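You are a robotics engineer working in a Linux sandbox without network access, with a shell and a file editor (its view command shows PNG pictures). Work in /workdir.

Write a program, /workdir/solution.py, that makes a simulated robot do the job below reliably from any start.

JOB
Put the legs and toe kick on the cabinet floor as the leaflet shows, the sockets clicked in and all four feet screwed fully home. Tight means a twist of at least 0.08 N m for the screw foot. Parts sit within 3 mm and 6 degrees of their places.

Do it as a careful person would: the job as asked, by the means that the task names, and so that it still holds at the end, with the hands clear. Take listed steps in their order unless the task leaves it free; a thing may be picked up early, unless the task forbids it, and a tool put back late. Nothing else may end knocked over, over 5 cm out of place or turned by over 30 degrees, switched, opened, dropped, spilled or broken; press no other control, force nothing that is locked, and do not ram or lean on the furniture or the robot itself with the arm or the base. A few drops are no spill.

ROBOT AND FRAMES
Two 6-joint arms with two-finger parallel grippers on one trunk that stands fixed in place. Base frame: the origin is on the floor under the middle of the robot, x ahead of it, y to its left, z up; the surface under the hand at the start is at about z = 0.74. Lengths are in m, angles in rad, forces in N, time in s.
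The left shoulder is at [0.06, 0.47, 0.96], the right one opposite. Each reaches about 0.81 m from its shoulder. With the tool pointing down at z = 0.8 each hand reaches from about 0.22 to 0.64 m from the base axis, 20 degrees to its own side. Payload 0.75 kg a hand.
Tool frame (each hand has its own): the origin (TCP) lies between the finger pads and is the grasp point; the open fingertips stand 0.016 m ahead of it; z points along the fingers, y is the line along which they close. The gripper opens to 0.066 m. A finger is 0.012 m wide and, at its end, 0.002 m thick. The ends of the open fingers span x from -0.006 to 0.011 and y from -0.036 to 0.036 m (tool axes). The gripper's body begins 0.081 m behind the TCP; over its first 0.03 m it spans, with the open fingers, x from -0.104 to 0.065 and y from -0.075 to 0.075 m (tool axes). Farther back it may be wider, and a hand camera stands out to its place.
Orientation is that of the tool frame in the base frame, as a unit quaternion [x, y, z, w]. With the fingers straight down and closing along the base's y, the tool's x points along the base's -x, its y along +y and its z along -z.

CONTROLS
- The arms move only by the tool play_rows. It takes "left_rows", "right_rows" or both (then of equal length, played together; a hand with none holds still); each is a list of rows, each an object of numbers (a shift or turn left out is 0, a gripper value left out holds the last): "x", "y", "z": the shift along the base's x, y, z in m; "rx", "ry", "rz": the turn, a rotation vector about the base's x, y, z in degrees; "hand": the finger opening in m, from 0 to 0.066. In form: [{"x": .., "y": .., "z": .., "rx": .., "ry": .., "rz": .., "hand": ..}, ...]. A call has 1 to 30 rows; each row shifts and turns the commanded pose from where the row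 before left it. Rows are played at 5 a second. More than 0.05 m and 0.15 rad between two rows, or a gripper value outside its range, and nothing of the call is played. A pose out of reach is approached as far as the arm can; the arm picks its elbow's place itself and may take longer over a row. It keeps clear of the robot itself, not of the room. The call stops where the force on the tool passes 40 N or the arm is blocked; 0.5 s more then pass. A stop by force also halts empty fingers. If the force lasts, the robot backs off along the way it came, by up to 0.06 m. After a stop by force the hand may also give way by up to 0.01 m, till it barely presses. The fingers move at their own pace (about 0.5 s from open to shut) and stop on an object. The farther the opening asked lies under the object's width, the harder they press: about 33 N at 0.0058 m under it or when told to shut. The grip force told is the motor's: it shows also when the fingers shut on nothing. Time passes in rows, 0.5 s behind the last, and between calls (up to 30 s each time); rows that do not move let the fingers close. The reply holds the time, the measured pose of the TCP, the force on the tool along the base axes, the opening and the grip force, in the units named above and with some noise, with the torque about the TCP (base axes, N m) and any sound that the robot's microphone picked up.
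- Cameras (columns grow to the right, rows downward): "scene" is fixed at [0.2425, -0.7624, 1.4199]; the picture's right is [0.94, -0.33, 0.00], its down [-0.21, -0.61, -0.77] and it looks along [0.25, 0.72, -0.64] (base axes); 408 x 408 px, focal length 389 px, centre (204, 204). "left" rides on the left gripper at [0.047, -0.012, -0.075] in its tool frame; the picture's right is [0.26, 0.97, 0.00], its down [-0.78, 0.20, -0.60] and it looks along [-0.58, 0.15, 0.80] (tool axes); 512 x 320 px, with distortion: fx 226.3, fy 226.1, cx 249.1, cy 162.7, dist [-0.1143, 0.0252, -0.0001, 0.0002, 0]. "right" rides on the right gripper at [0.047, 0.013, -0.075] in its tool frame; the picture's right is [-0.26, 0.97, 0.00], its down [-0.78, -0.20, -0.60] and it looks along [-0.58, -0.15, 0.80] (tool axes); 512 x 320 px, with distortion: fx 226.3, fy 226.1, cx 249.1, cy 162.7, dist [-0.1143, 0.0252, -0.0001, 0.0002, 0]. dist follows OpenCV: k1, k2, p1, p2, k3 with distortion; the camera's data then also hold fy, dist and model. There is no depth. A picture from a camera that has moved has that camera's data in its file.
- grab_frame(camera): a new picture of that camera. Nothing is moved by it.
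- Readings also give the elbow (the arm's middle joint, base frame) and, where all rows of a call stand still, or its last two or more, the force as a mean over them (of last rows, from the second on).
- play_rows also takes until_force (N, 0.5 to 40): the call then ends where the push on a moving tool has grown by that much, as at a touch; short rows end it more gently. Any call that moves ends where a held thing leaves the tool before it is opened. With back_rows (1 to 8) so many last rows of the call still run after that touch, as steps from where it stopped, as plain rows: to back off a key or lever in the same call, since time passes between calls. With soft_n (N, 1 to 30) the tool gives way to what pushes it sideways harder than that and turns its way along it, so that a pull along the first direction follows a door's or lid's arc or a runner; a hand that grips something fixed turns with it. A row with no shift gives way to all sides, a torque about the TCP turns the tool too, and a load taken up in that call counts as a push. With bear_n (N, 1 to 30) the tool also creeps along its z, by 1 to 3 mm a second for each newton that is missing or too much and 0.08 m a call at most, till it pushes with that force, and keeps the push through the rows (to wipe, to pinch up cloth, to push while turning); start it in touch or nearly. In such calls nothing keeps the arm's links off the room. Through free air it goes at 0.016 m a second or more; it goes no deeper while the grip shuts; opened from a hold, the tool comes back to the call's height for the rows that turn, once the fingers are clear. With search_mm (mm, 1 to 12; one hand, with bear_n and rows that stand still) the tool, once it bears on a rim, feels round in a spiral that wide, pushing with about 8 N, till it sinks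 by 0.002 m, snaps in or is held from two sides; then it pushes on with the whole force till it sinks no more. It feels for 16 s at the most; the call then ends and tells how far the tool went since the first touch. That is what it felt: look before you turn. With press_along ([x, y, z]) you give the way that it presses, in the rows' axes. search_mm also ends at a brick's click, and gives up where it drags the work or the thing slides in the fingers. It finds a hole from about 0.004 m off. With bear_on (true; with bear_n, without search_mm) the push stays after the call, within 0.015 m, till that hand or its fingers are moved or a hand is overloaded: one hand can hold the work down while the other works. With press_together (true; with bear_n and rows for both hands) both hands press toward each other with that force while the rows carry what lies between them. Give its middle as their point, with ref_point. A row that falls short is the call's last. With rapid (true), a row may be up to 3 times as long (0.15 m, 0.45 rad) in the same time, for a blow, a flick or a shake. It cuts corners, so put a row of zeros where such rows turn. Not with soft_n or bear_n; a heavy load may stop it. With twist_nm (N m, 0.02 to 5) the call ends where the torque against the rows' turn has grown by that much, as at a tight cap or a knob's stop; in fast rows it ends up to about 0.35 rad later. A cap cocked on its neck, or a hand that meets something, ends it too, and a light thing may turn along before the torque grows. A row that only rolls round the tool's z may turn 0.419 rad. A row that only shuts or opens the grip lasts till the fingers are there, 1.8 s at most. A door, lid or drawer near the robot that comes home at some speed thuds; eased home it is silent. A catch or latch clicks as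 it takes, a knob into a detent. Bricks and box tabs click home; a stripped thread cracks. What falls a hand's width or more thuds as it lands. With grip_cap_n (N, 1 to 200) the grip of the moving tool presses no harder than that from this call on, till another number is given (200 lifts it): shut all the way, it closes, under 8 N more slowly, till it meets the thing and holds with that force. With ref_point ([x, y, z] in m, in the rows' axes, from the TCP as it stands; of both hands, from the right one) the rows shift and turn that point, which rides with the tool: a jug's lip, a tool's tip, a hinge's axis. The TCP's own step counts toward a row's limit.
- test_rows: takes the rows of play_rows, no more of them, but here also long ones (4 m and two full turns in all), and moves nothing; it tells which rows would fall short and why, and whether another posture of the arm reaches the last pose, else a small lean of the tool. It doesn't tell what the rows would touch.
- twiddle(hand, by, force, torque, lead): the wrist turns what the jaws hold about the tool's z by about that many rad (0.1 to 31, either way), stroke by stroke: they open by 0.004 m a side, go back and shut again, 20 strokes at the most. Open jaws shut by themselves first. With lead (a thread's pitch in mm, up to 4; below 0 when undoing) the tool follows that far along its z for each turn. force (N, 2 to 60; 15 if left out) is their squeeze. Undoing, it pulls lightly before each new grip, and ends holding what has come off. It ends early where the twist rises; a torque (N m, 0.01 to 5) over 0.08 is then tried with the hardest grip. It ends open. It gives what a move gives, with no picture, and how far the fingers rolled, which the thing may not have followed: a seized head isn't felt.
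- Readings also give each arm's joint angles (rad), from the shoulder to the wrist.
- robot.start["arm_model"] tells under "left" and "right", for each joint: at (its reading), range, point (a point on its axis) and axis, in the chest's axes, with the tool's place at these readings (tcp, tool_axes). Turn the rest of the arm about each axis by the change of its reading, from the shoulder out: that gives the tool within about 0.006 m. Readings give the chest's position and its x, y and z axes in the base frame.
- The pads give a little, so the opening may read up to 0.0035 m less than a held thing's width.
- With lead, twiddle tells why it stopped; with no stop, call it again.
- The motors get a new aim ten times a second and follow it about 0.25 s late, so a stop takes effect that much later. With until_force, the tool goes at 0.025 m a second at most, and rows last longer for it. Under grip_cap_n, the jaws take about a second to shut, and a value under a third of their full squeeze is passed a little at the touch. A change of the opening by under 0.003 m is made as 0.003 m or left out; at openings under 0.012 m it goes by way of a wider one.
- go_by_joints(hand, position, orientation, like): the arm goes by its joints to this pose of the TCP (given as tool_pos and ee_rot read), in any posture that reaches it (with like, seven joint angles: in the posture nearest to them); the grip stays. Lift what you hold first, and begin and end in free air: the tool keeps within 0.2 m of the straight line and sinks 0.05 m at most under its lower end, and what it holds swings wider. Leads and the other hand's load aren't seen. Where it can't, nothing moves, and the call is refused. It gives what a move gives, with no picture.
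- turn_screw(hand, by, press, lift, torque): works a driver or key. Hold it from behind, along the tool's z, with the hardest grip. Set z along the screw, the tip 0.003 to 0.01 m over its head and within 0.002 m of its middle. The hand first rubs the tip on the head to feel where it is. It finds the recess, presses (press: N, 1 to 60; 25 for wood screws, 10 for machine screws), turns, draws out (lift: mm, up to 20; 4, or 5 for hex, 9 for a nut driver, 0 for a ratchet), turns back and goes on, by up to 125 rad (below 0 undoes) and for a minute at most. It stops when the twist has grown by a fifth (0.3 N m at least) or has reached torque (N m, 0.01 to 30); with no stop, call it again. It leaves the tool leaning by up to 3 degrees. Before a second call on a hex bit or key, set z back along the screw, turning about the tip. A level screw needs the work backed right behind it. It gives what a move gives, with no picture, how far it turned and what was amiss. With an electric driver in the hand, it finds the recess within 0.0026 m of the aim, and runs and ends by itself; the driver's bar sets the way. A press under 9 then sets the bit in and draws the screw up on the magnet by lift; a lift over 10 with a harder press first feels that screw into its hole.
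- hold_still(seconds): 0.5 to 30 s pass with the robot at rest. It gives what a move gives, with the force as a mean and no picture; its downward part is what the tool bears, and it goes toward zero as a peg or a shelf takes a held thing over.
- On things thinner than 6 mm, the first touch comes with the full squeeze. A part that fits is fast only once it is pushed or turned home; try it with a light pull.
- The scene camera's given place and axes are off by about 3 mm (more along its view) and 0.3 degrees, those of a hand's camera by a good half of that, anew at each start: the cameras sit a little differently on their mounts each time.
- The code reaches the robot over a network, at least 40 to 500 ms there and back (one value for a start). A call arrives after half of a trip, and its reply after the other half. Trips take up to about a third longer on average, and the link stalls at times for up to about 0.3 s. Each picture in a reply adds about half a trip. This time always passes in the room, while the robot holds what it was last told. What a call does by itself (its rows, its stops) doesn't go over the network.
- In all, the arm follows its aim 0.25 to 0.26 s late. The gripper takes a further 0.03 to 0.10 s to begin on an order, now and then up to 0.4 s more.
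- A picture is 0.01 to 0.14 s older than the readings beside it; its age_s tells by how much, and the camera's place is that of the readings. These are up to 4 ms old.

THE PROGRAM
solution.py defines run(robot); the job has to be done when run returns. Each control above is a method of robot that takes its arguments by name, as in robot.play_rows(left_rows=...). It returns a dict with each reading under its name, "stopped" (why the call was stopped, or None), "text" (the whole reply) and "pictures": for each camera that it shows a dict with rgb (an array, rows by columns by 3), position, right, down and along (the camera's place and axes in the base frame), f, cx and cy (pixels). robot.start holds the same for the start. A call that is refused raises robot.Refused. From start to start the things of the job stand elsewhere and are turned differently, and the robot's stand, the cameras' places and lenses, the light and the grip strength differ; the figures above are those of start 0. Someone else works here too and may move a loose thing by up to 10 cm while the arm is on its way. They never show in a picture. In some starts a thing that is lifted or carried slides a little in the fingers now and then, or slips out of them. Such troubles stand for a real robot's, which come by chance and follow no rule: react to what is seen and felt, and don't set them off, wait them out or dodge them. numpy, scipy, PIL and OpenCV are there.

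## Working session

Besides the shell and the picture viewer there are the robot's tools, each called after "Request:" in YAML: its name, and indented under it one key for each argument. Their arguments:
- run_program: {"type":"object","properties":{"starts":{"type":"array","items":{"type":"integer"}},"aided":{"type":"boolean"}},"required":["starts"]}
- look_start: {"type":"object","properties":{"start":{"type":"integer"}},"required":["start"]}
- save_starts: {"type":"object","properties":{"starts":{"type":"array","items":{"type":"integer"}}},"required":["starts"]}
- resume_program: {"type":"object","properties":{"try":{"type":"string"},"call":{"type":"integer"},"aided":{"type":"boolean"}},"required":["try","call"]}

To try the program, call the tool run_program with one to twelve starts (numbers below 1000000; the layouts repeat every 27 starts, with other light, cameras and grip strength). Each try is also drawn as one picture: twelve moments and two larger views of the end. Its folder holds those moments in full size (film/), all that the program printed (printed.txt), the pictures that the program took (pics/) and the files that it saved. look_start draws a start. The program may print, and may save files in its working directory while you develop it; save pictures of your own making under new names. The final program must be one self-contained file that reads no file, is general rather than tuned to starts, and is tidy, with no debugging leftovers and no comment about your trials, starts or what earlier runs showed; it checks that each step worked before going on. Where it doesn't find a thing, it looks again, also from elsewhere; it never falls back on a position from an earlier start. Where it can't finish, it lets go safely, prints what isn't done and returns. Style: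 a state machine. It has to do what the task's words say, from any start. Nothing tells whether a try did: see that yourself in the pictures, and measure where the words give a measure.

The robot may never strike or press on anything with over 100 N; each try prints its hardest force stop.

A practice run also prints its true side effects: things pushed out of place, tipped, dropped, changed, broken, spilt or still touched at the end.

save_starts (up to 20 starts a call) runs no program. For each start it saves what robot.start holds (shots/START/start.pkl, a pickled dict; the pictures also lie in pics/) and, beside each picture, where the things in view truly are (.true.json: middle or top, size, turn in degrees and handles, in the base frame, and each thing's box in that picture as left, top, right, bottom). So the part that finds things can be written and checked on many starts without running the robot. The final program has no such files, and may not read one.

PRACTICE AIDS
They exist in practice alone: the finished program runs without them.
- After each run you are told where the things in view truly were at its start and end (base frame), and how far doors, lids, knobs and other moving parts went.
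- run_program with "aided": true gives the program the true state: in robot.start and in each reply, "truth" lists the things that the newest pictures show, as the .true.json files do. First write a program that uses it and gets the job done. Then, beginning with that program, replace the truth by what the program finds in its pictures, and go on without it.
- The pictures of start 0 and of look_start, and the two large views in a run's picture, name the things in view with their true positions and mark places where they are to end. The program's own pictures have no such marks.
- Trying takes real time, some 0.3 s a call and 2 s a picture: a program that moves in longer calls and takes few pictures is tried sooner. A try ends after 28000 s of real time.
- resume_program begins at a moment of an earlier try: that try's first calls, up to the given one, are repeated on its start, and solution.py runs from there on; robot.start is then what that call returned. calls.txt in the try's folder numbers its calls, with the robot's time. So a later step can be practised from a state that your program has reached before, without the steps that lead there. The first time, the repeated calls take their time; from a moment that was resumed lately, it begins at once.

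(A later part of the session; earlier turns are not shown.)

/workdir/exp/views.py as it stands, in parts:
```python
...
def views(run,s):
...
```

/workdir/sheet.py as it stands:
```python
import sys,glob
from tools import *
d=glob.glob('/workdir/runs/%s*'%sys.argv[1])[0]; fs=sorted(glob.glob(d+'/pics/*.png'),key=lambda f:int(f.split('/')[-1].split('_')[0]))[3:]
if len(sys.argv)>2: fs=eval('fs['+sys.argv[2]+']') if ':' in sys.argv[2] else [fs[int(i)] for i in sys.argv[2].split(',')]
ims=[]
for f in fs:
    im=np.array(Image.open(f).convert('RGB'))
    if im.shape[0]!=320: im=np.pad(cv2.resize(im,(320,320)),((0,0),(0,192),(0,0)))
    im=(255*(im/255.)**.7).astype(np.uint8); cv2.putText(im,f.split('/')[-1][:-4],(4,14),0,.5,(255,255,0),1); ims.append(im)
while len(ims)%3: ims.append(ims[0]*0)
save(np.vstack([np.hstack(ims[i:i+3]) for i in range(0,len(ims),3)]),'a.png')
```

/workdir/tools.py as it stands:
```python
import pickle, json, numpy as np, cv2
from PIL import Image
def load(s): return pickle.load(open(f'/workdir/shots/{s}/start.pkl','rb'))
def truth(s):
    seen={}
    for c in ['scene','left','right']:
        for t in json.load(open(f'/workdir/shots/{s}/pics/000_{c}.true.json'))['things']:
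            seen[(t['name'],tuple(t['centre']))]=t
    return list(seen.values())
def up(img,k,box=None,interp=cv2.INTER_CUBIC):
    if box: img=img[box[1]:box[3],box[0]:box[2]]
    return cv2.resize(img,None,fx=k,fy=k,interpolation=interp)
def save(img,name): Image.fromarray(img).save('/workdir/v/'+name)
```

View /workdir/v/a.png

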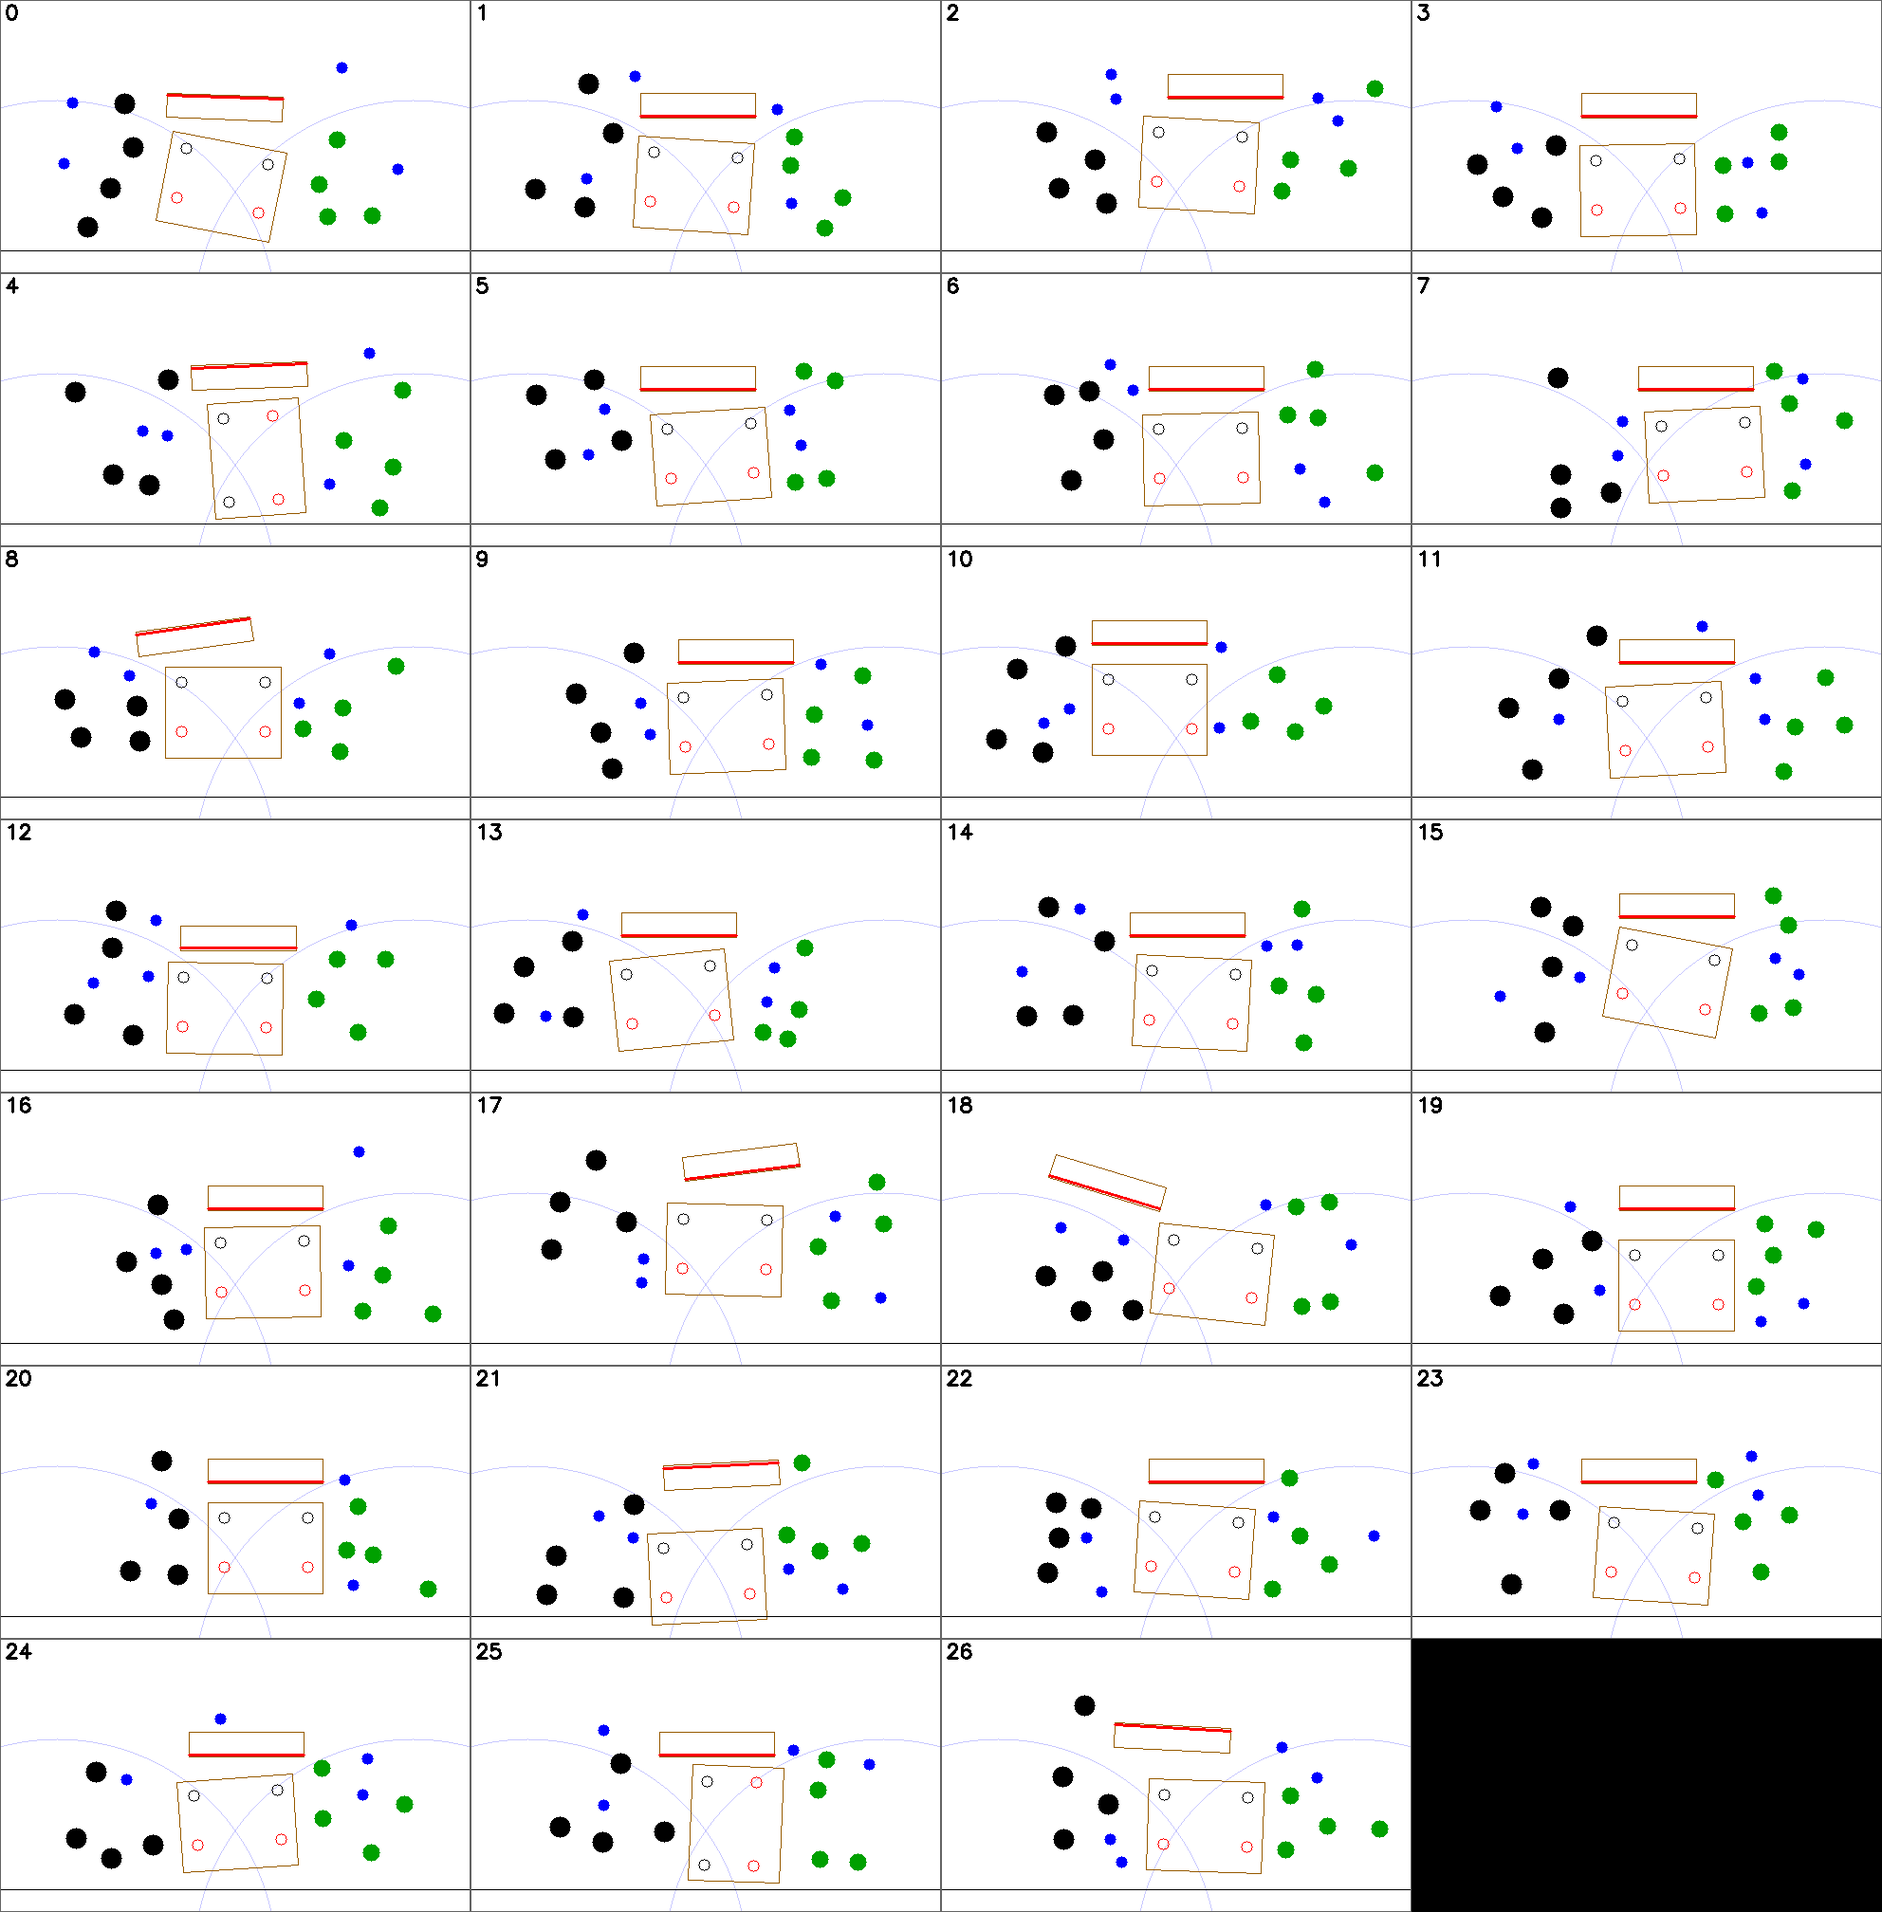

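```bash
cd /workdir; df -h . | tail -1; du -sh runs; cat exp/e11.py | head -40; python - <<'E'
import pickle,numpy as np
np.set_printoptions(precision=1,suppress=True,linewidth=190)
T=pickle.load(open('exp/th.pkl','rb'))
for k,(x,mt,mR) in T.items(): print(k,x[:23]*1e3,round(x[23],2),round(x[24],4),mt*1e3)
E
python sheet.py 018 0:12
```

```text
/dev/vda        252G  2.0G   80G   3% /
379M	runs
def run(robot):
    try:
        r,L,Rr=setup(robot,0); h=np.array([.379,.155]); q0=L.q.copy()
        for f in (15,22,28):
          for tw in (.06,.1,.14,.18):
            q0[5]=L.q[5]; L.play([bear(L,f,q0)],still=2); F=L.F.copy(); q=L.q[5]; m0=L.rep['left_moment'][2]
            s=L.play([L.aim+np.r_[0,0,0,0,0,.04*i] for i in range(1,9)],twist_nm=tw); print(f,tw,'F',F,'p',L.p*1e3,'turned %.2f'%(L.q[5]-q),m0,L.rep['left_moment'][2],(s or '')[:90])
    finally: dump()
(0, 'left') [ -6.4  -2.    2.9  25.6 -36.  -67.7  -2.6 -10.1  -1.2  -1.9  -0.9  -1.3   1.7   3.7  -4.7  -3.1   0.   -0.9   0.3  -1.3   0.   -3.3  -0.7] -0.09 0.0001 [ 47.  -12.6 -75.2]
(0, 'right') [  2.6   2.9  -1.4  -9.1  25.2 -45.1  -2.4   2.8   0.3  -0.7  -1.4  -1.7  -2.   -0.2   5.9   2.2   0.6   0.2  -1.2   0.3   0.7   3.1  -0.1] -0.06 0.001 [ 47.2  12.  -75.3]
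(7, 'left') [  0.6  -3.5  -5.4 -27.6  26.   19.6  -0.1  -9.2   1.3   1.1  -0.7  -1.3  -2.9   5.7   9.    3.   -0.9   2.   -0.2  -2.2  -0.4   2.7   0.1] 0.06 0.0007 [ 47.1 -12.3 -75.1]
(7, 'right') [ -3.9  -2.4  -4.  -10.2  32.9 -39.2  -2.1  -2.2  -2.5  -3.3  -1.1  -0.8  -0.2   4.3   2.8   3.1  -2.    1.   -1.2  -0.9  -4.8  -4.2   0. ] -0.21 0.0028 [ 47.1  12.3 -75.4]
(9, 'left') [-5.3 -5.2 -0.4 27.1 -8.5 12.1  1.3 -1.7  1.4  1.3 -0.9 -0.3  1.2  4.4 -2.3 -3.7  0.3  1.9 -1.  -1.1  1.7 -0.1  0.3] -0.01 0.0007 [ 47.2 -12.6 -75.4]
(9, 'right') [-15.5   1.1  -3.3  55.5 -13.3  28.9  -0.7 -14.4   2.    2.5  -0.7  -1.1   4.7   1.8  -0.6  -2.1   0.5   0.9   1.4  -0.1  -0.9  -1.5  -0. ] -0.11 0.001 [ 47.3  12.3 -75.5]
```

View /workdir/v/a.png

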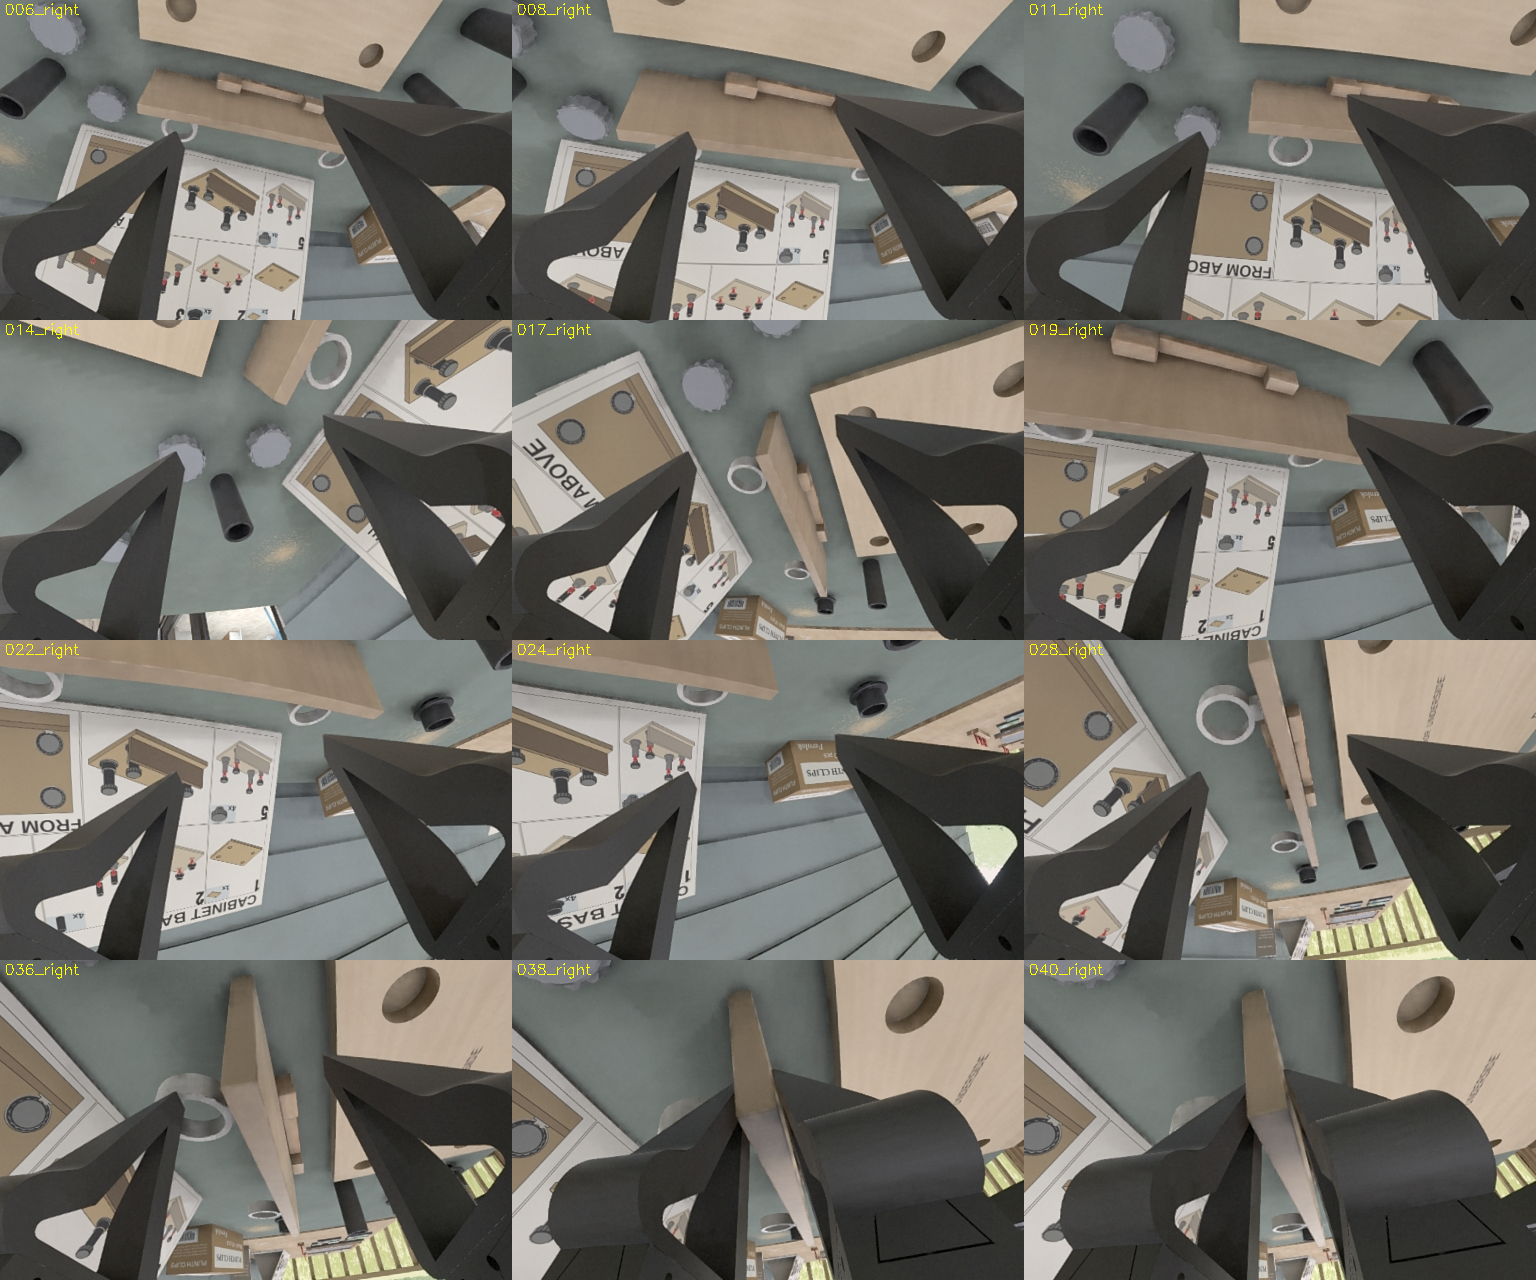

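```bash
cd /workdir; cat > exp/b3.py <<'E'
from exp.views import *
from exp.a5 import rv
from scipy.optimize import minimize
V,T=views('runs/019_start0',0)
# blade and knuckle vertices: x, outward from the inner face, z (mm)
A=np.array([[6.5,0,17.5],[-6.5,0,17.5],[6.5,2.5,17.5],[-6.5,2.5,17.5],[20,0,-45],[-20,0,-45],[20,16,-45],[-20,16,-45]],float)
B=np.array([[28,0,-45],[-28,0,-45],[28,25,-45],[-28,25,-45],[28,0,-70],[-28,0,-90],[28,25,-70],[-28,25,-90]],float)
def mask(c,o,A,B):
    x,mt,mR=TH[0,c.a]; t=mt+x[17:20]; R=rv(x[20:23])@mR; m=np.zeros((320,512),np.uint8)
    for sg in(1,-1):
        for H in(A,B):
            P=H*1e-3; P=np.c_[P[:,0],sg*(P[:,1]+o/2),P[:,2]]; C=(P-t)@R; n=C[:,:2]/np.maximum(C[:,2:],1e-3)
            h=cv2.convexHull(n.astype(np.float32))[:,0]; k=np.linspace(0,1,12)[:,None,None]; h=(h*(1-k)+np.roll(h,-1,0)*k).transpose(1,0,2).reshape(-1,2)
            cv2.fillPoly(m,[np.round(np.clip(c.pix(np.c_[h,np.ones(len(h))]),-5000,5000)).astype(np.int32)],1)
    return m
ims=[]
for i,o in((0,.0661),(1,.0458),(2,.0311),(3,.0119)):
    c=V[i]; im=(255*(c.rgb/255.)**.6).astype(np.uint8); m=mask(c,o,A,B); im=up(im,2); m=up(m,2,interp=0); e=cv2.morphologyEx(m,cv2.MORPH_GRADIENT,np.ones((2,2)))>0; im[e]=[255,0,0]; ims.append(im)
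save(np.vstack([np.hstack(ims[:2]),np.hstack(ims[2:])]),'a.png')
E
python -m exp.b3
```

```text
(no output)
```

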